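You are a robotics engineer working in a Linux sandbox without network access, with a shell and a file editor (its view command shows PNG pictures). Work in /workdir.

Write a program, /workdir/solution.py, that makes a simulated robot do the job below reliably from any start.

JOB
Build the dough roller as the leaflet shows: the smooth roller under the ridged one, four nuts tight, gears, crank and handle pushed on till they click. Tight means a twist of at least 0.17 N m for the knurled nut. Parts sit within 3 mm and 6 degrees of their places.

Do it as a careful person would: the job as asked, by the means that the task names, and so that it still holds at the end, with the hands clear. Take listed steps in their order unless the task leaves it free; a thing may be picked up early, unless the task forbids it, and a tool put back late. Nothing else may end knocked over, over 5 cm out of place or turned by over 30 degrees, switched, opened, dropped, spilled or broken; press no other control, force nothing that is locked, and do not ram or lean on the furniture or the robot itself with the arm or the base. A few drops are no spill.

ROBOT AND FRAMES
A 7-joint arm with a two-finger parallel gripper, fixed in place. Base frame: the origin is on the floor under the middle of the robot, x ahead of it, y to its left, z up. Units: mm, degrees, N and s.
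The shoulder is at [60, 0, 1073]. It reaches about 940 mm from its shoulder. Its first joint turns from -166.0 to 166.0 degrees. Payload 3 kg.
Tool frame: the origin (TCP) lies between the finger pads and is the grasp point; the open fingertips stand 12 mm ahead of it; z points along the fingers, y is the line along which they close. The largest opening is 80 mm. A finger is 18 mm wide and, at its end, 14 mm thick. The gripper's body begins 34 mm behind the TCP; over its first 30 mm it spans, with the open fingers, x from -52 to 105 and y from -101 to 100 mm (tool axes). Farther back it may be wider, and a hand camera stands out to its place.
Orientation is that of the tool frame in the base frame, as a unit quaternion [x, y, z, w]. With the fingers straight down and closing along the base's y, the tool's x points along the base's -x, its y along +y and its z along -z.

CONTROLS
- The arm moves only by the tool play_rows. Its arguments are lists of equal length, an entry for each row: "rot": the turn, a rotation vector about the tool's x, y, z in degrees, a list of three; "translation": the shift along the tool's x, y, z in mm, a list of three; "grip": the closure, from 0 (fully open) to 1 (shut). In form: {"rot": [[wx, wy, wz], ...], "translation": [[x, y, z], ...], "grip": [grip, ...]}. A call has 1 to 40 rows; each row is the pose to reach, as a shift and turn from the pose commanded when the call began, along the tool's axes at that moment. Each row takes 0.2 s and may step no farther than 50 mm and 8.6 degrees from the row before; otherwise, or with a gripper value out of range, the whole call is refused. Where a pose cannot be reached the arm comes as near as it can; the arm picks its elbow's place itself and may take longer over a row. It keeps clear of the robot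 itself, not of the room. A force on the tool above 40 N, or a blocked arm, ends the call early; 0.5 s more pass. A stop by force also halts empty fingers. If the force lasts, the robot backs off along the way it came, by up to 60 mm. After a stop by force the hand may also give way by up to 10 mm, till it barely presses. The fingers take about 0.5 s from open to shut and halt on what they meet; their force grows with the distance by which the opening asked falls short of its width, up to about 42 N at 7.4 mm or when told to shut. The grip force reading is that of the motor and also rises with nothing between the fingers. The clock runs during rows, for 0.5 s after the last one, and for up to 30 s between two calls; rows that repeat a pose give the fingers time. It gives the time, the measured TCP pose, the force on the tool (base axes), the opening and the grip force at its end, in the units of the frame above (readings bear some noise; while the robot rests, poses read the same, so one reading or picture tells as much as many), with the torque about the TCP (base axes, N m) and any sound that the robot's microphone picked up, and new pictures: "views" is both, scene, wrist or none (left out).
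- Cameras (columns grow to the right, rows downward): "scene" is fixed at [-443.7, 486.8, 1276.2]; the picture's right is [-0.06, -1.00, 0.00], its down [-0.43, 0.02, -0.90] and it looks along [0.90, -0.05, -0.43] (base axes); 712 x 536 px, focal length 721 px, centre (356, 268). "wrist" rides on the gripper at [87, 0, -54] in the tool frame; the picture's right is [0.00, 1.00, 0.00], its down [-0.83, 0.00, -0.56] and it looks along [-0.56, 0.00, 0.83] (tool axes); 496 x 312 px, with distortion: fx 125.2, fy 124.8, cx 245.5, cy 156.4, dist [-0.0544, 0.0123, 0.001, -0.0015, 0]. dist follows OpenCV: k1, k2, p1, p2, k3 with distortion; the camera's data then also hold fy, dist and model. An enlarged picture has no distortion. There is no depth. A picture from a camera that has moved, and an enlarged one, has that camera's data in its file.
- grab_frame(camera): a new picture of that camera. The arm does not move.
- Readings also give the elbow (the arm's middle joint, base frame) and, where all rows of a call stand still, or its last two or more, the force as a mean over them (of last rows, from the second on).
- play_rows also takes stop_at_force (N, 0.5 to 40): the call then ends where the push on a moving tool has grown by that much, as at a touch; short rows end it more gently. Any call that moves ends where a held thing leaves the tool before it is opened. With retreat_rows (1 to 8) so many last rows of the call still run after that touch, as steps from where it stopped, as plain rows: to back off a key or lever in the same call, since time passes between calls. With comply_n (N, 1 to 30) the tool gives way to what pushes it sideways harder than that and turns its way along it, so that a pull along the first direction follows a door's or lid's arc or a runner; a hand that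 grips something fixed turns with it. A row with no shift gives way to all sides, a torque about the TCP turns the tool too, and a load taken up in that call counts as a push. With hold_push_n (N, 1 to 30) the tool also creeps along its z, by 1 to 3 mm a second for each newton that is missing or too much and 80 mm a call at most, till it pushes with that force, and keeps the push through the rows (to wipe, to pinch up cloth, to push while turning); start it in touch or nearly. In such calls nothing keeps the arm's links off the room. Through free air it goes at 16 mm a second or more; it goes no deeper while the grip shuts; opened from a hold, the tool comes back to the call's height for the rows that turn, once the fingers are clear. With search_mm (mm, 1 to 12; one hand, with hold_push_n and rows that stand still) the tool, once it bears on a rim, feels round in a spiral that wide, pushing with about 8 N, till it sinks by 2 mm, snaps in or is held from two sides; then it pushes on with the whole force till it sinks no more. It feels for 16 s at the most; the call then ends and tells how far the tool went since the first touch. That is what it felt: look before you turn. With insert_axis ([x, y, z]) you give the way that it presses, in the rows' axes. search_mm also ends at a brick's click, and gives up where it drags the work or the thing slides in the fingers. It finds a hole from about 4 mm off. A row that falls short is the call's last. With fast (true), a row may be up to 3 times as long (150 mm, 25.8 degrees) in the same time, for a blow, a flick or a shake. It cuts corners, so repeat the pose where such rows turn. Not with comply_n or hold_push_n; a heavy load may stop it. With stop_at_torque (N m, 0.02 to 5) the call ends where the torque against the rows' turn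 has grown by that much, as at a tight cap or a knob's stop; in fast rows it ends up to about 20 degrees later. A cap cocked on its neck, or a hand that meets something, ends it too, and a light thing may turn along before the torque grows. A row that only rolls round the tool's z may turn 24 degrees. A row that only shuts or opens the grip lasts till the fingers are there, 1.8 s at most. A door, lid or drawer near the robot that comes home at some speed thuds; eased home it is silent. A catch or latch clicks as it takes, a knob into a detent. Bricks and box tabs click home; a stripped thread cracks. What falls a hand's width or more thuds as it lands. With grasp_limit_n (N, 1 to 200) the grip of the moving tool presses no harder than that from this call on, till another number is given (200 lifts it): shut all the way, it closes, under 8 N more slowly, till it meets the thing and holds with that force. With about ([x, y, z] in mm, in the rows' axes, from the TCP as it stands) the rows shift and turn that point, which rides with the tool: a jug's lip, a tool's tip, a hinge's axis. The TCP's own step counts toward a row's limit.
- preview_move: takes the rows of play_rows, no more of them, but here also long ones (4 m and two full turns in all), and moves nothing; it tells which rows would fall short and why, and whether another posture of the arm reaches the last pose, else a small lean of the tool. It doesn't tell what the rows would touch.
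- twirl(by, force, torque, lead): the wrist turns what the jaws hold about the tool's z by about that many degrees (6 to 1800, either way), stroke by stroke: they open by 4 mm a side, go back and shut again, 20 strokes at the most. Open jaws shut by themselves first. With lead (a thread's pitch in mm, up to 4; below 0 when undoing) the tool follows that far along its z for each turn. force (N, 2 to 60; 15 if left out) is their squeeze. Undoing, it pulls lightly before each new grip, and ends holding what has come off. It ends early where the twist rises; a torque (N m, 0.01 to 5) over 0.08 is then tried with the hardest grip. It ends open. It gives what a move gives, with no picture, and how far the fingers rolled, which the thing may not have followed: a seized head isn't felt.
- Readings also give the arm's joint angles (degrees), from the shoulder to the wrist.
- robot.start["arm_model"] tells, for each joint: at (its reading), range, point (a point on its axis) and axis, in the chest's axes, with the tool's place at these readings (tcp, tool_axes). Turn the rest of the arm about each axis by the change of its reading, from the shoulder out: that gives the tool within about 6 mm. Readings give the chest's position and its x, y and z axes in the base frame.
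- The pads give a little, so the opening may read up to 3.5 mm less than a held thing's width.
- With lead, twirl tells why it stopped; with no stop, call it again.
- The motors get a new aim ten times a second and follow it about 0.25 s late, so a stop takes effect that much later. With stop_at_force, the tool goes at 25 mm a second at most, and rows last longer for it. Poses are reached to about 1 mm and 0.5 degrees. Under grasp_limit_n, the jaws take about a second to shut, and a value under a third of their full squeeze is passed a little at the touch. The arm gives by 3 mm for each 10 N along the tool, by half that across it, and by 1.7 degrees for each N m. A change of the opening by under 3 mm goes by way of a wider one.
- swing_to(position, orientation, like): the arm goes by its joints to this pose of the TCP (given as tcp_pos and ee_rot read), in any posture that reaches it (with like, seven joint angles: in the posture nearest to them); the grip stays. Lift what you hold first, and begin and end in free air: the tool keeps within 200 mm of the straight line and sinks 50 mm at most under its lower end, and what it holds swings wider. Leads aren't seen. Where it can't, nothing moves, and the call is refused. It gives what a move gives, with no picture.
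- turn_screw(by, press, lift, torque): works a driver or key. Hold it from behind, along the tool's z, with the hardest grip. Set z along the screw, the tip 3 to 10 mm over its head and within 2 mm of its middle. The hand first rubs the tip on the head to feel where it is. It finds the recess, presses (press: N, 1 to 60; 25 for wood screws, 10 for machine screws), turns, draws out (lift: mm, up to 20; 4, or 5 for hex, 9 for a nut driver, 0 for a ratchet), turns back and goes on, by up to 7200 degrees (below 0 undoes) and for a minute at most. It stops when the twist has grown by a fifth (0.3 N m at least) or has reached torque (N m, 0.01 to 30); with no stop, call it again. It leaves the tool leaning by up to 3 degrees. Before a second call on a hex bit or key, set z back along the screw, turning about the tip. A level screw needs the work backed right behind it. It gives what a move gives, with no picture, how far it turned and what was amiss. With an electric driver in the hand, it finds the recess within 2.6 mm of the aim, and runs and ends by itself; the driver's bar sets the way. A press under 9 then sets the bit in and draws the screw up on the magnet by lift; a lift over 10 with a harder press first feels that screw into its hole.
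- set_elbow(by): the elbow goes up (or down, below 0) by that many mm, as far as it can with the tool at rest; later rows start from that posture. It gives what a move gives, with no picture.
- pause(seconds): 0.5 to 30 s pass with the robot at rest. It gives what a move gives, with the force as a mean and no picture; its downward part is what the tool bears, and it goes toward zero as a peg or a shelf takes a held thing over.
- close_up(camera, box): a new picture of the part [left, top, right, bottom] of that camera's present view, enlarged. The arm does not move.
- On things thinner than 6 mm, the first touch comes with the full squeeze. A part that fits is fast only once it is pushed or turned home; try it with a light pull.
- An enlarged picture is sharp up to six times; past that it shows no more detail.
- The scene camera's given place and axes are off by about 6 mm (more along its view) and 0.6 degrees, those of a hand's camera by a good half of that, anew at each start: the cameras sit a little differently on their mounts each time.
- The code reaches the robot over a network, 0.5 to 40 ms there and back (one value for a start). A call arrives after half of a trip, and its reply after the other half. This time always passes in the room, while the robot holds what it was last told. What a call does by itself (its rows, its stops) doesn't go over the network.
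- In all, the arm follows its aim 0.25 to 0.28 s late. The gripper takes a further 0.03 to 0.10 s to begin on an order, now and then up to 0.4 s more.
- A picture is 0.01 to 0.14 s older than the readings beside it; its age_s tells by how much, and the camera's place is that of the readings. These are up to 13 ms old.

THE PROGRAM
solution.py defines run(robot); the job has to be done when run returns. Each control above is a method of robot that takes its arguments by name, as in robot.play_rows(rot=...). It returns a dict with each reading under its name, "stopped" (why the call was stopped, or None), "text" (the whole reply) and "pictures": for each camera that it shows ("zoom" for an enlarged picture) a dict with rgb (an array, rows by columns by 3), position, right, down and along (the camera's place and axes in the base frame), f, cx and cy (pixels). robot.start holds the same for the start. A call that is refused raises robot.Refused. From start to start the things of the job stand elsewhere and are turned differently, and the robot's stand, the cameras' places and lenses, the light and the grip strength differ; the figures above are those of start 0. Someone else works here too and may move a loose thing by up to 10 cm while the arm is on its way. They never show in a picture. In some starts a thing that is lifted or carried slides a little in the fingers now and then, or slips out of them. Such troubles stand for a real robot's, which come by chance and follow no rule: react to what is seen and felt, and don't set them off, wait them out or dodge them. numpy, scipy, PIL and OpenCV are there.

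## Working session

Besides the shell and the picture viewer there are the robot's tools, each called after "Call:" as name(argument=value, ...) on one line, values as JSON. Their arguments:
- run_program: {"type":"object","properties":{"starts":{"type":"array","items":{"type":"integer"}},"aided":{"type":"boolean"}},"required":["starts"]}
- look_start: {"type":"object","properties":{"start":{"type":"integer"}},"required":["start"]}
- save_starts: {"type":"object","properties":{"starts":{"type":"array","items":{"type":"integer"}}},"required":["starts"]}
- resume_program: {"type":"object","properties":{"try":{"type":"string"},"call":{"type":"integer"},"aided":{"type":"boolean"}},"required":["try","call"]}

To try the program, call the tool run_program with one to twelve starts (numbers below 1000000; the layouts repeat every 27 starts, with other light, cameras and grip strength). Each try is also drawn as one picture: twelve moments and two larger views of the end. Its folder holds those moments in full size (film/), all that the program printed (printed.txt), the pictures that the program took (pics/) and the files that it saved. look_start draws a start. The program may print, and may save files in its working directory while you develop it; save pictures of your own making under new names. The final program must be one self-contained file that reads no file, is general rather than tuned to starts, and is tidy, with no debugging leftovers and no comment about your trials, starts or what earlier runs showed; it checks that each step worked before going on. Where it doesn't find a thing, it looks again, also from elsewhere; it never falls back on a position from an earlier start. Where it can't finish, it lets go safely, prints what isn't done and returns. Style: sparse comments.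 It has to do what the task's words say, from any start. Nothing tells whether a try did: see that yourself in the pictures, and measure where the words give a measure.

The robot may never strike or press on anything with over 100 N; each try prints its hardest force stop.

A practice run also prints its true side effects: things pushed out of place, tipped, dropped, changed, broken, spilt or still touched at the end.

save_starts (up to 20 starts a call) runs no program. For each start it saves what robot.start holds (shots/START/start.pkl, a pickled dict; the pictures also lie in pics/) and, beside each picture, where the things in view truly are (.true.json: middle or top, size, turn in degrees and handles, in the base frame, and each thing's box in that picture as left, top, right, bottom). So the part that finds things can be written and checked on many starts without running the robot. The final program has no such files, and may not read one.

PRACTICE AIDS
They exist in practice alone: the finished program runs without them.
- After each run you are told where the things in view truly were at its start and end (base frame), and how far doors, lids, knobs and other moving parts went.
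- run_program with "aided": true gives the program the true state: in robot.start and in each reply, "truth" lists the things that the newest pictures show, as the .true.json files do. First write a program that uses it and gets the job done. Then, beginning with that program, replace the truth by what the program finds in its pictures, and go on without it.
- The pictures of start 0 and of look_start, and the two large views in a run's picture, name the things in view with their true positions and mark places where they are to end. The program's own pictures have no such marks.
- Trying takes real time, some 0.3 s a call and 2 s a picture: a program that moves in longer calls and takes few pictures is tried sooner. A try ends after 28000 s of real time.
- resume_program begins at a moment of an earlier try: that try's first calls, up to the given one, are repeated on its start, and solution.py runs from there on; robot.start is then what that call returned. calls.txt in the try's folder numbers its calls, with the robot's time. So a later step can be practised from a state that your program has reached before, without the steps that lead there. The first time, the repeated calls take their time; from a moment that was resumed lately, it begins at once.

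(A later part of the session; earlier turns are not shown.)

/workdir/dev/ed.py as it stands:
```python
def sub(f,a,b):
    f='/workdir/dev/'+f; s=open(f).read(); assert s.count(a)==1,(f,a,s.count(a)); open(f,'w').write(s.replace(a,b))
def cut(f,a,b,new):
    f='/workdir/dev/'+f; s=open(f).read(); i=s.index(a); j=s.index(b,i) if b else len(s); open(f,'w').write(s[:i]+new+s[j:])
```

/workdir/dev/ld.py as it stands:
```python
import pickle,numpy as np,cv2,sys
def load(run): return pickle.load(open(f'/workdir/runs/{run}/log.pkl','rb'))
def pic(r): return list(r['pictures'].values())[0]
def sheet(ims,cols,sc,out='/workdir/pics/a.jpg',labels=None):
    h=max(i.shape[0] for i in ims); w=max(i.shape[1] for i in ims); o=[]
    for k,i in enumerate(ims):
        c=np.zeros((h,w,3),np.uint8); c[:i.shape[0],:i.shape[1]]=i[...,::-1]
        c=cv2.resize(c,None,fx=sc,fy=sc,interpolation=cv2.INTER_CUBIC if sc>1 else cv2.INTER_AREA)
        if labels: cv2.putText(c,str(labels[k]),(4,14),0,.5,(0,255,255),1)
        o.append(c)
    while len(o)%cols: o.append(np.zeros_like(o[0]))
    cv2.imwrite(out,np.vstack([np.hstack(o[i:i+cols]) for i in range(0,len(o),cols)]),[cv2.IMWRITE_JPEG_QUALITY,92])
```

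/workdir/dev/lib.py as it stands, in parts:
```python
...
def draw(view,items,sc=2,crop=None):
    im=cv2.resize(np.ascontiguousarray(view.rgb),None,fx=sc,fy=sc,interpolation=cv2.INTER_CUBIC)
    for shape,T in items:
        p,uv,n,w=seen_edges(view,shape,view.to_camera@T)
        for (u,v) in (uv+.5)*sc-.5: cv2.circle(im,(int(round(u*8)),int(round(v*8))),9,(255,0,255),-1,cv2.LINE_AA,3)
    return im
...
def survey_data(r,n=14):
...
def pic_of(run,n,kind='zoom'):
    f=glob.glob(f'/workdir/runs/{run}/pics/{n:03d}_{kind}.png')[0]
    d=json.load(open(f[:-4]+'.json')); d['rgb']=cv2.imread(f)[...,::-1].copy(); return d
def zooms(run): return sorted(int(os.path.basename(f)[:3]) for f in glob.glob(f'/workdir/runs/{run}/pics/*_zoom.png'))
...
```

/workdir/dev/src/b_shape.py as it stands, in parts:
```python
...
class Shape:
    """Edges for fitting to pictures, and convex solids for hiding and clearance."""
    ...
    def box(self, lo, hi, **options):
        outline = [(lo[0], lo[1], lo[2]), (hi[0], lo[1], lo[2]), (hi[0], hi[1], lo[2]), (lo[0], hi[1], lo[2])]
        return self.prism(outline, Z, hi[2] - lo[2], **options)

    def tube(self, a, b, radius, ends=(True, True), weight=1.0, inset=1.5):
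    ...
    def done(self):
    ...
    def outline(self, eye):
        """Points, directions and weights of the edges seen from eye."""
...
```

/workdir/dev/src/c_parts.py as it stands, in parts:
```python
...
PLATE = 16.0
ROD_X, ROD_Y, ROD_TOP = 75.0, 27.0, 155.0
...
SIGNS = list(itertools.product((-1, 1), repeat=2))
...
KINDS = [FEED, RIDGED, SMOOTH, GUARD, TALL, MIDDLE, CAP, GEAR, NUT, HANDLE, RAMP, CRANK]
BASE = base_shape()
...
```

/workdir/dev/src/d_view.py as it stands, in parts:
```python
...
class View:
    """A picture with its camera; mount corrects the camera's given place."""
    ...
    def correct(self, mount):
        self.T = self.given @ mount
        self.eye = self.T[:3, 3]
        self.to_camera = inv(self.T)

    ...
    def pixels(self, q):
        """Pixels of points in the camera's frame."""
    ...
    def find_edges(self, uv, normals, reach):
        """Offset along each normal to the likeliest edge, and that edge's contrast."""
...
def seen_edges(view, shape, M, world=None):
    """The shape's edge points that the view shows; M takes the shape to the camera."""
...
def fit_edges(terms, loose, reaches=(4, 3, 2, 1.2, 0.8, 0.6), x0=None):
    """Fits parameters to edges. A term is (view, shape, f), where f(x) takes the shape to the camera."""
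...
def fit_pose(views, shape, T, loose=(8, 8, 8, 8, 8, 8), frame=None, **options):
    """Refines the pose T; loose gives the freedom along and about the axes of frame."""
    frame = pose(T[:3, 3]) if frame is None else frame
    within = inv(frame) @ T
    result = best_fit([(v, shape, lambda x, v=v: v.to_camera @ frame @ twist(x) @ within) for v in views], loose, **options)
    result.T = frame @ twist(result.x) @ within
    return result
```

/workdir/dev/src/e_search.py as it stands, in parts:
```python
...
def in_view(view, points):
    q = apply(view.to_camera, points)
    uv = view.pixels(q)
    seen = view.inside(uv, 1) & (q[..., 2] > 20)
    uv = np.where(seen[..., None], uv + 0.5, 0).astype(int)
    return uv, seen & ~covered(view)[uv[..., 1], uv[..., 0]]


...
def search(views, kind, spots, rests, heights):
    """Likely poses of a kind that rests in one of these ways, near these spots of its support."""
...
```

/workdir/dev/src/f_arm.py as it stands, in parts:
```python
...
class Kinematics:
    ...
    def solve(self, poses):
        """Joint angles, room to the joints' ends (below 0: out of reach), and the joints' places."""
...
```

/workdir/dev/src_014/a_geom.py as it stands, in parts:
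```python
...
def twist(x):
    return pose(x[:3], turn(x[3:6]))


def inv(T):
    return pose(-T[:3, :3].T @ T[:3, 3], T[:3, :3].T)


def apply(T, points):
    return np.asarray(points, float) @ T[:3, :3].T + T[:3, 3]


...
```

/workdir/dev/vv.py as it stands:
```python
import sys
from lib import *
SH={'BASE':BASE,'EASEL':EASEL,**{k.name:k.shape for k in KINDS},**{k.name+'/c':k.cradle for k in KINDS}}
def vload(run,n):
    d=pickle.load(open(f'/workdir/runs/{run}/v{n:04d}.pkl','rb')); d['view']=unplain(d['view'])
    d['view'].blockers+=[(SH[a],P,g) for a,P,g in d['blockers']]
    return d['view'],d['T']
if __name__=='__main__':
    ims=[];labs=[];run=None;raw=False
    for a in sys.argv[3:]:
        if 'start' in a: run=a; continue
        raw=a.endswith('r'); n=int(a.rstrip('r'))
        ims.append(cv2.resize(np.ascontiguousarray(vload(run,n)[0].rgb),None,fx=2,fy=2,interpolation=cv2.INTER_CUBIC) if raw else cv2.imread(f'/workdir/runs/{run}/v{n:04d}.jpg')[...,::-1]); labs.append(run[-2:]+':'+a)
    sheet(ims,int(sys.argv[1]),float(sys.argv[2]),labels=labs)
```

```bash
cd /workdir/dev; sed -n 1,24p src/d_view.py; sed -n 32,56p src/d_view.py; ls /workdir/runs/015_start8/pics | head -14; grep -n "close_up" /workdir/runs/015_start8/texts.txt | head -8 | cut -c1-60; sed -n 45,60p lib.py
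```

```text
# ---------------------------------------------------------------- pictures


class View:
    """A picture with its camera; mount corrects the camera's given place."""

    def __init__(self, picture, mount=None, blockers=(), cast=None, to_frame=np.eye(4)):
        self.rgb = np.asarray(picture['rgb'])[..., :3]
        self.height, self.width = self.rgb.shape[:2]
        axes = np.column_stack([picture[k] for k in ('right', 'down', 'along')])
        self.given = to_frame @ pose(picture['position'], Rotation.from_matrix(axes).as_matrix())
        self.focal = np.array([picture['f'], picture.get('fy', picture['f'])], float)
        self.centre = np.array([picture['cx'], picture['cy']], float) - 0.5
        self.dist = np.asarray(picture.get('dist', np.zeros(5)), float)
        self.blockers, self.cast = list(blockers), cast
        self.correct(np.eye(4) if mount is None else mount)
        self._smooth = None

    def correct(self, mount):
        self.T = self.given @ mount
        self.eye = self.T[:3, 3]
        self.to_camera = inv(self.T)

    @property
    def pixels(self, q):
        """Pixels of points in the camera's frame."""
        xy = q[..., :2] / np.maximum(q[..., 2:], 1.0)
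        if self.dist.any():
            k1, k2, p1, p2, k3 = self.dist
            xy = np.clip(xy, -4, 4)
            x, y = xy[..., 0], xy[..., 1]
            r2 = x * x + y * y
            gain = 1 + r2 * (k1 + r2 * (k2 + r2 * k3))
            xy = np.stack([x * gain + 2 * p1 * x * y + p2 * (r2 + 2 * x * x),
                           y * gain + p1 * (r2 + 2 * y * y) + 2 * p2 * x * y], -1)
        return xy * self.focal + self.centre

    def project(self, points):
        return self.pixels(apply(self.to_camera, points))

    def inside(self, uv, margin=3):
        return ((uv > margin) & (uv < np.array([self.width, self.height]) - 1 - margin)).all(-1)

    def rays(self, uv):
        K = np.array([[self.focal[0], 0, self.centre[0]], [0, self.focal[1], self.centre[1]], [0, 0, 1]])
        xy = cv2.undistortPointsIter(np.asarray(uv, float).reshape(-1, 1, 2), K, self.dist, None, None,
                                     (cv2.TERM_CRITERIA_COUNT, 25, 0)).reshape(-1, 2)
        return unit(np.column_stack([xy, np.ones(len(xy))]) @ self.T[:3, :3].T)

000_scene.json
000_scene.png
000_wrist.json
000_wrist.png
001_scene.json
001_scene.png
003_wrist.json
003_wrist.png
004_zoom.json
004_zoom.png
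007_zoom.json
007_zoom.png
011_zoom.json
011_zoom.png
19:#4 close_up {'camera': 'wrist', 'box': [124.0692766622812
35:#6 close_up {'camera': 'wrist', 'box': [157.4220713898915
64:#9 close_up {'camera': 'wrist', 'box': [174.3196619983000
80:#11 close_up {'camera': 'wrist', 'box': [194.094490933456
96:#13 close_up {'camera': 'wrist', 'box': [163.064792877594
112:#15 close_up {'camera': 'wrist', 'box': [159.08968152373
212:#23 close_up {'camera': 'wrist', 'box': [234.15537881612
214:#24 close_up {'camera': 'wrist', 'box': [237.42143803290
def call_map(run):
    cs=[int(l.split()[0]) for l in open(f'/workdir/runs/{run}/calls.txt') if 'close_up' in l]
    return dict(zip(cs,zooms(run)))
```

```bash
cd /workdir/dev; cat > t15.py <<'E'
from lib import *
import lib,sys,re
lib.note=lambda *a:None
def cal_views(run):
    views,frame=survey_data(run,12); mount=inv(views[0].given)@views[0].T
    log=open(f'/workdir/runs/{run}/log.txt').read()
    a=int(re.findall(r'\[(\d+) \d+ \d+\] base \d',log)[-1]); b=int(re.search(r'\[(\d+) \d+ \d+\] mount',log)[1])
    zs=zooms(run); cs=[int(l[1:].split()[0]) for l in open(f'/workdir/runs/{run}/texts.txt') if l.startswith('#') and ' close_up ' in l]
    cal=[View(pic_of(run,z),mount,to_frame=inv(frame)) for c,z in zip(cs,zs) if a<c<=b]
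    return cal,views,mount,frame
def shape(P):
    hx,hy,zt,rx,ry,rr,top,ring,zb=P
    s = Shape(4).box((-hx, -hy, zb), (hx, hy, zt), gap=lambda p: p[2] < 10 or min(abs(p[0]) - 95, abs(p[1]) - 70) > 0)
    for a, b in SIGNS:
        x, y = a * rx, b * ry
        s.tube((x, y, PLATE), (x, y, ROD_TOP - 1), rr, ends=(False, False), inset=8).ring((x, y, top), Z, ring, weight=0.6)
    return s.done()
P0=np.array([100,75,14,75,27,3,155,2,0.])
if __name__=='__main__':
    runs=['015_start8','015_start9','015_start1','015_start0','015_start7','015_start14','014_start3','014_start6']
    D=[]
    for r in runs:
        cal,sv,mount,frame=cal_views(r)
        sv=[v for v in sv if in_view(v,apply(np.eye(4),BASE.corners))[1].mean()>.6] if r!='015_start14' else []
        D.append([r,cal+sv*int(sys.argv[1]),mount,np.zeros(12)]); 
    loose=np.array((1,1,0.05,.03,.03,.3,4,4,4,.4,.4,.4)); P=P0.copy()
    for it,reach in enumerate((2,1.5,1.2,1,.8,.8,.8)):
        sh=shape(P); alt=[shape(P+.02*e) for e in np.eye(len(P))]; H=np.eye(len(P))*.3; g=np.zeros(len(P)); out=[]
        for d in D:
            r,views,mount,x=d
            terms=[(v,sh,lambda x,v=v:inv(v.given@mount@twist(x[6:]))@twist(x[:6])) for v in views]
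            f=fit_edges(terms,loose,(reach,reach),x); d[3]=x=f.x; out.append((f.share,f.spread))
            JP,JX,W,E=[],[],[],[]
            for v,_,place in terms:
                M=place(x); pts,uv,nr,w=seen_edges(v,sh,M)
                if len(pts)<3: continue
                k=v.focal[0]/np.median(apply(M,pts)[:,2]); px=max(1.5,reach*k); off,con=v.find_edges(uv,nr,px)
                W.append(w*np.clip((con-.8)/4,0,1)/(1+(off/max(.5*px,.7))**2)**2/4); E.append(off); Jp=[]
                for a in alt:
                    p2=a.outline(inv(M)[:3,3])[0]; dd,j=cKDTree(p2).query(pts); Jp.append(np.where(dd<.1,((v.pixels(apply(M,p2[j]))-uv)*nr).sum(1)/.02,0))
                JP.append(np.array(Jp).T); JX.append(np.array([((v.pixels(apply(place(x+e),pts))-uv)*nr).sum(1)/.01 for e in .01*np.eye(12)]).T)
            Jp,Jx,w,off=np.vstack(JP),np.vstack(JX),np.concatenate(W),np.concatenate(E)
            A=(Jx.T*w)@Jx+np.diag(loose**-2); B=(Jx.T*w)@Jp
            H+=(Jp.T*w)@Jp-B.T@np.linalg.solve(A,B); g+=Jp.T@(w*off)-B.T@np.linalg.solve(A,Jx.T@(w*off)-x/loose**2)
        print(P,np.mean(out,0).round(3).tolist(),flush=True)
        P+=np.linalg.solve(H,g)
    print(np.sqrt(np.diag(np.linalg.inv(H))))
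    for r,v,m,x in D: print(r,len(v),x)
E
python t15.py 0 > /tmp/a.txt 2>&1 & python t15.py 1; wait; cat /tmp/a.txt
```

```text
[100.  75.  14.  75.  27.   3. 155.   2.   0.] [0.891, 0.489]
[ 99.79  74.79  13.12  75.02  27.01   2.93 153.55   1.91   0.  ] [0.907, 0.391]
[ 99.73  74.77  12.96  75.04  27.02   2.91 153.55   1.91   0.  ] [0.908, 0.386]
[ 99.7   74.75  12.93  75.04  27.02   2.91 153.55   1.91   0.  ] [0.907, 0.385]
[ 99.69  74.74  12.93  75.05  27.02   2.91 153.55   1.91   0.  ] [0.907, 0.386]
[ 99.68  74.74  12.94  75.05  27.02   2.91 153.55   1.91   0.  ] [0.907, 0.386]
[ 99.67  74.73  12.95  75.05  27.02   2.91 153.55   1.91   0.  ] [0.908, 0.385]
[0.06 0.05 0.12 0.02 0.02 0.01 1.83 1.83 1.83]
015_start8 11 [-0.04  0.09 -0.   -0.   -0.    0.1  -0.44 -0.78  1.56 -0.05  0.07 -0.08]
015_start9 11 [-0.07  0.03 -0.01  0.    0.   -0.01 -0.1  -0.61  1.83 -0.03  0.02  0.09]
015_start1 11 [-0.58  0.46  0.    0.   -0.   -0.22  2.06  0.29  2.57  0.05 -0.22  0.27]
015_start0 9 [ 0.2   0.14  0.   -0.01  0.01  0.03 -0.17 -0.78  1.74 -0.07  0.01 -0.01]
015_start7 10 [ 0.03  0.03 -0.    0.   -0.   -0.01  0.16 -0.85  2.   -0.07 -0.02  0.06]
015_start14 3 [-0.1  -0.11 -0.    0.   -0.    0.02  0.63 -1.06  2.15 -0.09 -0.07  0.  ]
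014_start3 10 [ 0.05  0.03 -0.    0.    0.   -0.03  0.53 -0.81  1.8  -0.06 -0.08  0.08]
014_start6 10 [-0.03  0.15  0.01 -0.    0.   -0.02  0.13 -0.64  1.21 -0.04 -0.01  0.03]
[100.  75.  14.  75.  27.   3. 155.   2.   0.] [0.849, 0.539]
[100.03  75.02  13.03  75.32  27.11   2.94 153.94   1.87   0.  ] [0.864, 0.43]
[100.11  75.09  12.72  75.41  27.14   2.93 153.5    1.85   0.  ] [0.871, 0.393]
[100.14  75.12  12.54  75.44  27.15   2.92 153.5    1.85   0.  ] [0.871, 0.394]
[100.17  75.14  12.45  75.46  27.15   2.92 153.5    1.85   0.  ] [0.872, 0.391]
[100.18  75.15  12.41  75.46  27.15   2.92 153.5    1.85   0.  ] [0.872, 0.385]
[100.16  75.13  12.4   75.44  27.14   2.92 153.5    1.85   0.  ] [0.872, 0.387]
[0.35 0.26 0.24 0.26 0.1  0.02 1.83 1.83 1.83]
015_start8 5 [-0.01  0.08 -0.   -0.   -0.   -0.06  0.23 -0.61 -0.01 -0.03 -0.03  0.09]
015_start9 5 [-0.03  0.05 -0.01  0.   -0.    0.02 -0.2  -0.62  0.07 -0.03  0.03 -0.01]
015_start1 5 [-0.36  0.16  0.    0.   -0.    0.04 -0.01  0.77 -1.02  0.21  0.23  0.13]
015_start0 4 [ 0.16  0.1   0.   -0.01  0.   -0.    0.06 -0.57  0.13 -0.03 -0.02  0.02]
015_start7 4 [-0.04  0.03  0.    0.   -0.01 -0.    0.33 -0.79  0.42 -0.06 -0.05  0.03]
015_start14 3 [-0.1  -0.12 -0.    0.   -0.    0.03  0.58 -1.05  0.62 -0.08 -0.06 -0.01]
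014_start3 4 [-0.04  0.04 -0.   -0.    0.    0.02  0.16 -0.8   0.26 -0.06 -0.02  0.02]
014_start6 5 [-0.03  0.07  0.01 -0.   -0.    0.01  0.05 -0.5  -0.22 -0.01 -0.    0.01]
```

```bash
cd /workdir/dev; sed -n 50,100p t13.py; sed -n 1,141p src/b_shape.py
```

```text
def handle(P):
    a,b,r,rt,rb,c=P
    s = Shape(2).tube((-a, 0, 0), (c, 0, 0), r, ends=(True, False))
    return s.ring((b, 0, 0), X, rt, rim=True, weight=0.5).ring((-a, 0, 0), -X, rb).done()
if __name__=='__main__':
    for n,h,no in (('cap block',24,(-1,)),('tall block',55,(1,)),('middle block',42,(-1,1))):
        calibrate_shape(block(h,no),[8,37,0,3.6,5.2,27],gather(n,30))
    calibrate_shape(handle,[22.5,22.5,9.5,7.8,3.3,22.5],gather('crank handle'))
# ---------------------------------------------------------------- shapes


class Shape:
    """Edges for fitting to pictures, and convex solids for hiding and clearance."""

    def __init__(self, step=3.0):
        self.step = step
        self.rows = []
        self.tubes = []
        self.solids = []
        self.hulls = []
        self.skin = []

    def edge(self, a, b, n1, n2=None, weight=1.0):
        a, b = np.asarray(a, float), np.asarray(b, float)
        count = max(1, round(norm(b - a) / self.step) - 1)
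        for k in (np.arange(count) + 1) / (count + 1):
            self.rows.append([*(a + k * (b - a)), *unit(b - a), *n1, *(n1 if n2 is None else n2), weight])
        return self

    def ring(self, centre, normal, radius, rim=False, weight=1.0, arc=None):
        """A circle on a face; a rim is also seen from the side."""
        a, b = across(normal)
        count = max(14, round(6.3 * radius / self.step))
        for t in np.arange(count) * 2 * np.pi / count:
            out = np.cos(t) * a + np.sin(t) * b
            if arc is None or out @ arc > 0.25:
                self.rows.append([*(np.asarray(centre) + radius * out), *np.cross(normal, out), *normal,
                                  *(out if rim else normal), weight])
        return self

    def solid(self, low, high, axis):
        """The convex prism between two like outlines."""
        mid = (low.mean(0) + high.mean(0)) / 2
        sides = unit(np.cross(np.roll(low, -1, 0) - low, axis))
        sides *= np.sign(((low - mid) * sides).sum(1))[:, None]
        normals = np.vstack([sides, -axis, axis])
        self.solids.append((normals, (normals * np.vstack([low, low[0], high[0]])).sum(1)))
        self.hulls.append(np.vstack([low, high]))
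        rim = np.vstack([np.linspace(p, q, int(norm(q - p) / 6) + 1, endpoint=False)
                         for p, q in zip(low, np.roll(low, -1, 0))])
        rise = high[0] - low[0]
        self.skin += [rim + k * rise for k in np.linspace(0, 1, int(norm(rise) / 6) + 2)]
        for k in np.linspace(0, 1, int(np.ptp(low, axis=0).max() / 20) + 2)[:-1]:
            inner = low.mean(0) + k * (rim[::2] - low.mean(0))
            self.skin += [inner, inner + rise]
        return sides

    def prism(self, outline, axis, length, edges=True, gap=None):
        low = np.asarray(outline, float)
        high = low + axis * length
        sides = self.solid(low, high, axis)
        start = len(self.rows)
        for i in range(len(low) if edges else 0):
            j = (i + 1) % len(low)
            self.edge(low[i], low[j], sides[i], -axis)
            self.edge(high[i], high[j], sides[i], axis)
            self.edge(low[i], high[i], sides[i], sides[i - 1])
        if gap:
            self.rows[start:] = [r for r in self.rows[start:] if not gap(r[:3])]
        return self

    def box(self, lo, hi, **options):
        outline = [(lo[0], lo[1], lo[2]), (hi[0], lo[1], lo[2]), (hi[0], hi[1], lo[2]), (lo[0], hi[1], lo[2])]
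        return self.prism(outline, Z, hi[2] - lo[2], **options)

    def tube(self, a, b, radius, ends=(True, True), weight=1.0, inset=1.5):
        a, b = np.asarray(a, float), np.asarray(b, float)
        axis = unit(b - a)
        p, q = across(axis)
        t = np.arange(12)[:, None] * np.pi / 6
        outline = radius * (np.cos(t) * p + np.sin(t) * q)
        self.solid(a + outline, b + outline, axis)
        count = max(2, round(norm(b - a) / self.step))
        if weight:
            self.tubes.append((np.linspace(a + inset * axis, b - inset * axis, count), axis, radius, weight))
        for shown, centre, normal in zip(ends, (a, b), (-axis, axis)):
            if shown:
                self.ring(centre, normal, radius, rim=True, weight=weight)
        return self

    def done(self):
        self.rows = np.array(self.rows).reshape(-1, 13)
        self.skin = np.vstack(self.skin)
        self.corners = np.vstack(self.hulls)
        self.lo, self.hi = self.corners.min(0), self.corners.max(0)
        self.middle = (self.lo + self.hi) / 2
        self.radius = float(np.linalg.norm(self.corners, axis=1).max())
        return self

    def holds(self, points, grow=0.0):
        return np.any([(points @ normals.T < offsets + grow).all(-1) for normals, offsets in self.solids], axis=0)

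    def hides(self, eye, points, grow=-0.4):
        """Which points lie behind the solids, all in the shape's frame."""
        hidden = np.zeros(len(points), bool)
        rays = points - eye
        for normals, offsets in self.solids:
            room = offsets + grow - normals @ eye
            rate = rays @ normals.T
            t = room / np.where(np.abs(rate) < 1e-9, 1e-9, rate)
            enter = np.where(rate < 0, t, 0).max(1)
            leave = np.where(rate >= 0, t, 1).min(1)
            hidden |= np.maximum(enter, 0) < np.minimum(leave, 1)
        return hidden

    def outline(self, eye):
        """Points, directions and weights of the edges seen from eye."""
        r = self.rows
        to_eye = unit(eye - r[:, :3])
        f1, f2 = (to_eye * r[:, 6:9]).sum(1), (to_eye * r[:, 9:12]).sum(1)
        keep = np.maximum(f1, f2) > 0.12
        crease = (np.minimum(f1, f2) > 0) & (f1 != f2)
        weight = r[:, 12] * np.where(crease, 0.4, 1.0)
        points, ways, weights = [r[keep, :3]], [r[keep, 3:6]], [weight[keep]]
        for centres, axis, radius, w in self.tubes:
            off = eye - centres[0]
            off = off - (off @ axis) * axis
            if norm(off) > 1.5 * radius:
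                c = radius / norm(off)
                for side in (-1, 1):
                    points.append(centres + radius * (c * unit(off) + side * np.sqrt(1 - c * c) * np.cross(axis, unit(off))))
                    ways.append(np.tile(axis, (len(centres), 1)))
                    weights.append(np.full(len(centres), w))
        points, ways, weights = np.vstack(points), np.vstack(ways), np.concatenate(weights)
        keep = ~self.hides(eye, points)
        return points[keep], ways[keep], weights[keep]


def joined(bodies):
    """One shape made of several at their poses."""
    s = Shape()
    for shape, T in bodies:
        R, rows = T[:3, :3], shape.rows
        s.rows += list(np.hstack([apply(T, rows[:, :3]), (rows[:, 3:12].reshape(-1, 3) @ R.T).reshape(-1, 9), rows[:, 12:]]))
        s.tubes += [(apply(T, centres), R @ axis, radius, weight) for centres, axis, radius, weight in shape.tubes]
        s.solids += [(normals @ R.T, offsets + normals @ R.T @ T[:3, 3]) for normals, offsets in shape.solids]
        s.hulls += [apply(T, hull) for hull in shape.hulls]
        s.skin.append(apply(T, shape.skin))
    return s.done()
```

```bash
cd /workdir/dev; python - <<'E'
from ed import *
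sub('t15.py',"s.tube((x, y, PLATE), (x, y, ROD_TOP - 1), rr,","s.tube((x, y, PLATE), (x, y, 151), rr,")
sub('t15.py',"P0=np.array([100,75,14,75,27,3,155,2,0.])","P0=np.array([99.7,74.7,13,75,27,2.9,153.5,1.9,0.])")
sub('t15.py',"    for r,v,m,x in D: print(r,len(v),x)","""    for r,v,m,x in D: print(r,len(v),x)
    ims=[]
    for r,views,mount,x in D[:1]:
        for v in views[:4]:
            v.given=inv(twist(x[:6]))@v.given; v.correct(mount@twist(x[6:])); ims.append(draw(v,[(shape(P),np.eye(4))],2))
    sheet(ims,2,.9)""")
E
python t15.py 1
```

```text
[ 99.7  74.7  13.   75.   27.    2.9 153.5   1.9   0. ] [0.902, 0.41]
[ 99.71  74.73  12.93  75.03  27.01   2.91 153.03   1.88   0.  ] [0.905, 0.398]
[ 99.69  74.75  12.91  75.03  27.02   2.91 152.87   1.88   0.  ] [0.906, 0.397]
[ 99.68  74.74  12.93  75.04  27.02   2.91 152.82   1.87   0.  ] [0.906, 0.397]
[ 99.67  74.74  12.96  75.04  27.02   2.91 152.8    1.87   0.  ] [0.906, 0.397]
[ 99.66  74.73  12.97  75.04  27.02   2.91 152.78   1.87   0.  ] [0.906, 0.397]
[ 99.65  74.73  12.98  75.04  27.02   2.91 152.78   1.87   0.  ] [0.906, 0.397]
[0.06 0.05 0.12 0.02 0.02 0.01 0.11 0.04 1.83]
015_start8 11 [-0.04  0.1  -0.   -0.    0.    0.1  -0.46 -0.86  1.58 -0.07  0.07 -0.07]
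015_start9 11 [-0.06  0.04 -0.01  0.    0.   -0.02 -0.1  -0.69  1.85 -0.05  0.02  0.1 ]
015_start1 11 [-0.61  0.53  0.    0.   -0.   -0.21  2.17  0.19  2.7   0.03 -0.23  0.26]
015_start0 9 [ 0.18  0.15  0.   -0.01  0.    0.03 -0.13 -0.86  1.76 -0.08  0.01 -0.01]
015_start7 10 [ 0.03  0.03 -0.   -0.   -0.   -0.01  0.14 -0.88  1.99 -0.08 -0.01  0.06]
015_start14 3 [-0.1  -0.1  -0.    0.   -0.01  0.01  0.79 -1.05  2.1  -0.09 -0.09  0.02]
014_start3 10 [ 0.05  0.02 -0.    0.    0.   -0.04  0.55 -0.73  1.76 -0.05 -0.08  0.08]
014_start6 10 [-0.04  0.16  0.02 -0.    0.   -0.02  0.15 -0.73  1.27 -0.05 -0.02  0.03]
```

View /workdir/pics/a.jpg

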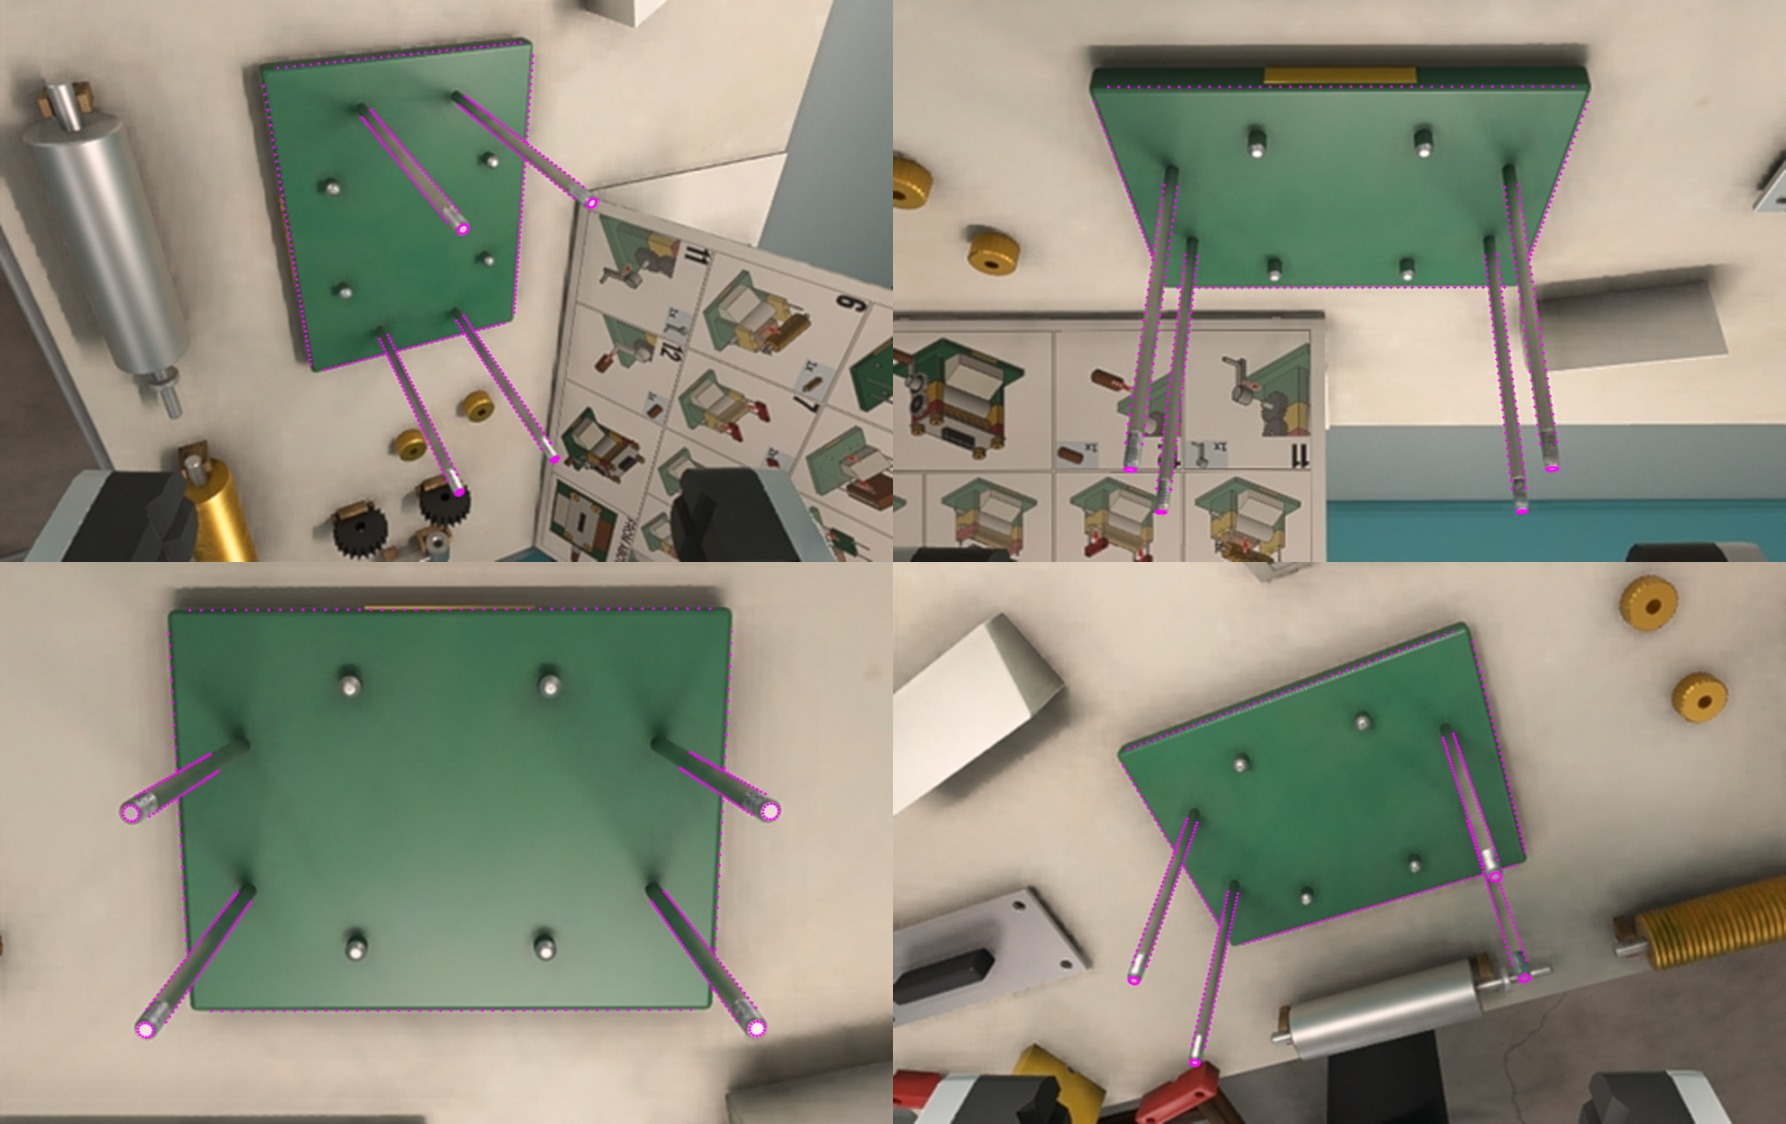

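```bash
cd /workdir/dev; cat > t16.py <<'E'
from t15 import *
P=np.array([99.67,74.73,13,75,27,2.91,152.8,1.87,0]); SH=shape(P)
def recal(r):
    cal,sv,mount,frame=cal_views(r)
    use=cal+([v for v in sv if in_view(v,BASE.corners)[1].mean()>.6] if r!='015_start14' else [])
    terms=[(v,SH,lambda x,v=v:inv(v.given@mount@twist(x[6:]))@twist(x[:6])) for v in use]
    f=fit_edges(terms,np.array((1,1,0.05,.03,.03,.3,4,4,4,.4,.4,.4)),(2,1.5,1.2,1,.8,.8))
    return sv,mount,f.x
if __name__=='__main__':
  out={}
  for r in ['014_start%d'%s for s in (0,1,3,5,6,7,8)]+['015_start%d'%s for s in (0,1,7,8,9,14)]:
    sv,mount,x=recal(r); out[r]=x
    if not r.startswith('014'): continue
    things=[(n,T) for n,T in pickle.load(open(f'/tmp/things_{r}.pkl','rb')) if abs(T[0,3])<330 and T[1,3]>-175]
    for new in (0,1):
        if new:
            for v in sv: v.given=inv(twist(x[:6]))@v.given; v.correct(mount@twist(x[6:]))
        res=[]
        for n,T in things:
            k=[k for k in KINDS if k.name==n][0]
            f=fit_pose(sv,k.shape,T,(5,5,5,.3,.3,3),reaches=(3,2,1.5,1,1))
            res.append('%s %.1f(%.2f)'%(n[:4],f.T[2,3]-round(T[2,3]*2)/2,f.share))
        print(r[-2:],new,' '.join(res))
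  pickle.dump(out,open('/tmp/recal.pkl','wb'))
E
python t16.py
```

```text
t0 0 ridg 0.8(0.93) smoo 0.6(0.73) guar 0.3(0.97) tall 0.0(0.93) midd 0.7(0.96) cap  0.4(0.96) gear 1.1(0.88) gear -1.4(0.84) knur 1.0(0.98) knur 0.3(0.97) outl 1.4(0.91)
t0 1 ridg -1.1(0.93) smoo -1.5(0.73) guar -1.7(0.97) tall -1.9(0.94) midd -1.3(0.97) cap  -1.4(0.96) gear -0.7(0.87) gear -3.1(0.84) knur -0.7(0.98) knur -1.2(0.97) outl -0.3(0.90)
t1 0 feed 0.4(0.86) ridg -0.1(0.93) smoo -0.2(0.67) guar -0.4(0.96) midd -0.4(0.98) midd 0.0(0.97) cap  -0.1(0.96) cap  0.2(0.95) gear 0.3(0.83) gear 0.4(0.82) knur 0.5(0.98) knur -0.0(0.97)
t1 1 feed -1.0(0.87) ridg -1.1(0.93) smoo -1.1(0.70) guar -1.9(0.97) midd -1.6(0.99) midd -1.4(0.98) cap  -1.5(0.96) cap  -1.7(0.95) gear -1.0(0.85) gear -0.9(0.82) knur -0.7(0.98) knur -1.0(0.97)
t3 0 ridg 1.7(0.92) smoo 0.2(0.68) guar 0.5(0.92) tall 1.1(0.95) cap  1.3(0.94) cap  0.7(0.87) gear 0.3(0.84) gear 1.1(0.85) knur 0.8(0.96) knur 0.5(0.92) outl 2.1(0.75)
t3 1 ridg 0.1(0.78) smoo -1.9(0.69) guar -1.3(0.94) tall -0.8(0.98) cap  -0.9(0.99) cap  -1.6(0.88) gear -1.3(0.84) gear -0.5(0.83) knur -0.7(0.86) knur -1.0(0.94) outl 0.4(0.76)
t5 0 ridg 0.4(0.92) smoo 0.1(0.70) guar -0.1(0.96) tall 0.7(0.98) midd -0.0(0.97) midd 0.4(0.95) cap  0.3(0.98) gear -0.1(0.80) gear 0.1(0.77) knur 0.5(0.97) knur 0.6(0.97) outl 0.6(0.91)
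t5 1 ridg -1.1(0.92) smoo -1.6(0.70) guar -1.8(0.96) tall -1.2(0.99) midd -1.8(0.98) midd -1.4(0.95) cap  -1.5(0.98) gear -1.6(0.79) gear -1.4(0.77) knur -1.1(0.98) knur -0.7(0.97) outl -1.0(0.92)
t6 0 ridg 0.0(0.92) smoo 0.0(0.73) guar 0.1(0.96) midd 0.5(0.98) cap  0.4(1.00) cap  0.5(0.98) gear 0.4(0.83) gear 0.4(0.82) knur 0.0(0.99) knur 0.6(0.98) knur 0.1(0.98) knur 0.4(0.91) outl -0.1(0.87)
t6 1 ridg -1.6(0.92) smoo -1.4(0.73) guar -1.3(0.96) midd -0.8(0.98) cap  -1.2(0.99) cap  -1.0(0.98) gear -0.8(0.82) gear -0.9(0.80) knur -1.2(0.99) knur -0.9(0.98) knur -1.0(0.98) knur -0.8(0.91) outl -1.5(0.86)
t7 0 ridg 0.0(0.92) smoo 0.3(0.76) guar 0.1(0.96) midd 0.8(0.92) cap  0.4(0.95) gear 0.1(0.77) gear 0.4(0.73) knur 0.5(0.96) knur 0.4(0.93) knur 0.3(0.88) outl 0.4(0.88)
t7 1 ridg -1.8(0.93) smoo -1.6(0.77) guar -1.8(0.96) midd -1.0(0.92) cap  -1.5(0.95) gear -1.4(0.76) gear -1.2(0.73) knur -0.9(0.96) knur -1.1(0.93) knur -1.3(0.87) outl -1.2(0.88)
t8 0 ridg -0.7(0.93) smoo -0.4(0.72) guar 0.2(0.95) midd 0.7(0.99) gear -0.5(0.77) gear -0.3(0.80) knur -0.2(0.93) knur 0.2(0.96) outl 0.8(0.84)
t8 1 ridg -2.0(0.93) smoo -1.7(0.72) guar -1.2(0.95) midd -0.8(0.99) gear -1.9(0.77) gear -1.6(0.79) knur -1.6(0.93) knur -1.3(0.96) outl -0.5(0.83)
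```

```bash
cd /workdir/dev; ls; wc -l src/*; cat build.py; cat x_run.py
```

```text
L
N
build.py
e1.py
e2.py
e3.py
ed.py
harness.py
ld.py
lib.py
mkthings.py
mock.py
mont.py
mount2.npy
src
src_014
t1.py
t10.py
t11.py
t12.py
t13.py
t14.py
t15.py
t16.py
t2.py
t3.py
t4.py
t5.py
t6.py
t7.py
t8.py
t9.py
t_base.py
t_cal.py
t_cal2.py
t_cal3.py
t_col.py
t_cool.py
t_find.py
t_hand.py
t_joint.py
t_leaf.py
t_meas.py
t_noise.py
t_plan.py
t_rect.py
t_search.py
tab.py
tw.py
vv.py
x_base.py
x_conf.py
x_phys.py
x_run.py
x_settle.py
x_survey.py
    88 src/a_geom.py
   141 src/b_shape.py
   164 src/c_parts.py
   164 src/d_view.py
   226 src/e_search.py
   230 src/f_arm.py
   108 src/g_survey.py
   233 src/h_world.py
   280 src/i_plan.py
   230 src/j_job.py
   268 src/k_build.py
  2132 total
import glob,sys,re
src=''.join(open(f).read().rstrip('\n')+'\n\n\n' for f in sorted(glob.glob('/workdir/dev/src/*.py')))
if len(sys.argv)>1:
    src=src.replace('def run(robot)','def real_run(robot)')+open('/workdir/dev/harness.py').read()+'\n\n'+''.join(open(a).read()+'\n\n' for a in sys.argv[1:])
else:
    src=''.join(l for l in src.splitlines(True) if not l.rstrip().endswith('# dev')).rstrip('\n')+'\n'
compile(src,'solution.py','exec')
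open('/workdir/solution.py','w').write(src); print(src.count('\n'),'lines')
CONFIG = {7: (0, ()), 8: (1, ()), 1: (2, ()), 0: (3, ()), 5: (0, ()), 3: (2, ()), 6: (1, ())}


def configure(start):
    DEV['variant'], DEV['skip'] = CONFIG.get(start, (0, ()))
    persist = Builder.persist

    def go_on(self, action, *a, **k):
        try:
            return persist(self, action, *a, **k)
        except Trouble as t:
            if action.__name__ != 'complete' or not GO_ON:
                raise
            note('GIVEN UP', t)
    Builder.persist = go_on


GO_ON = True
```

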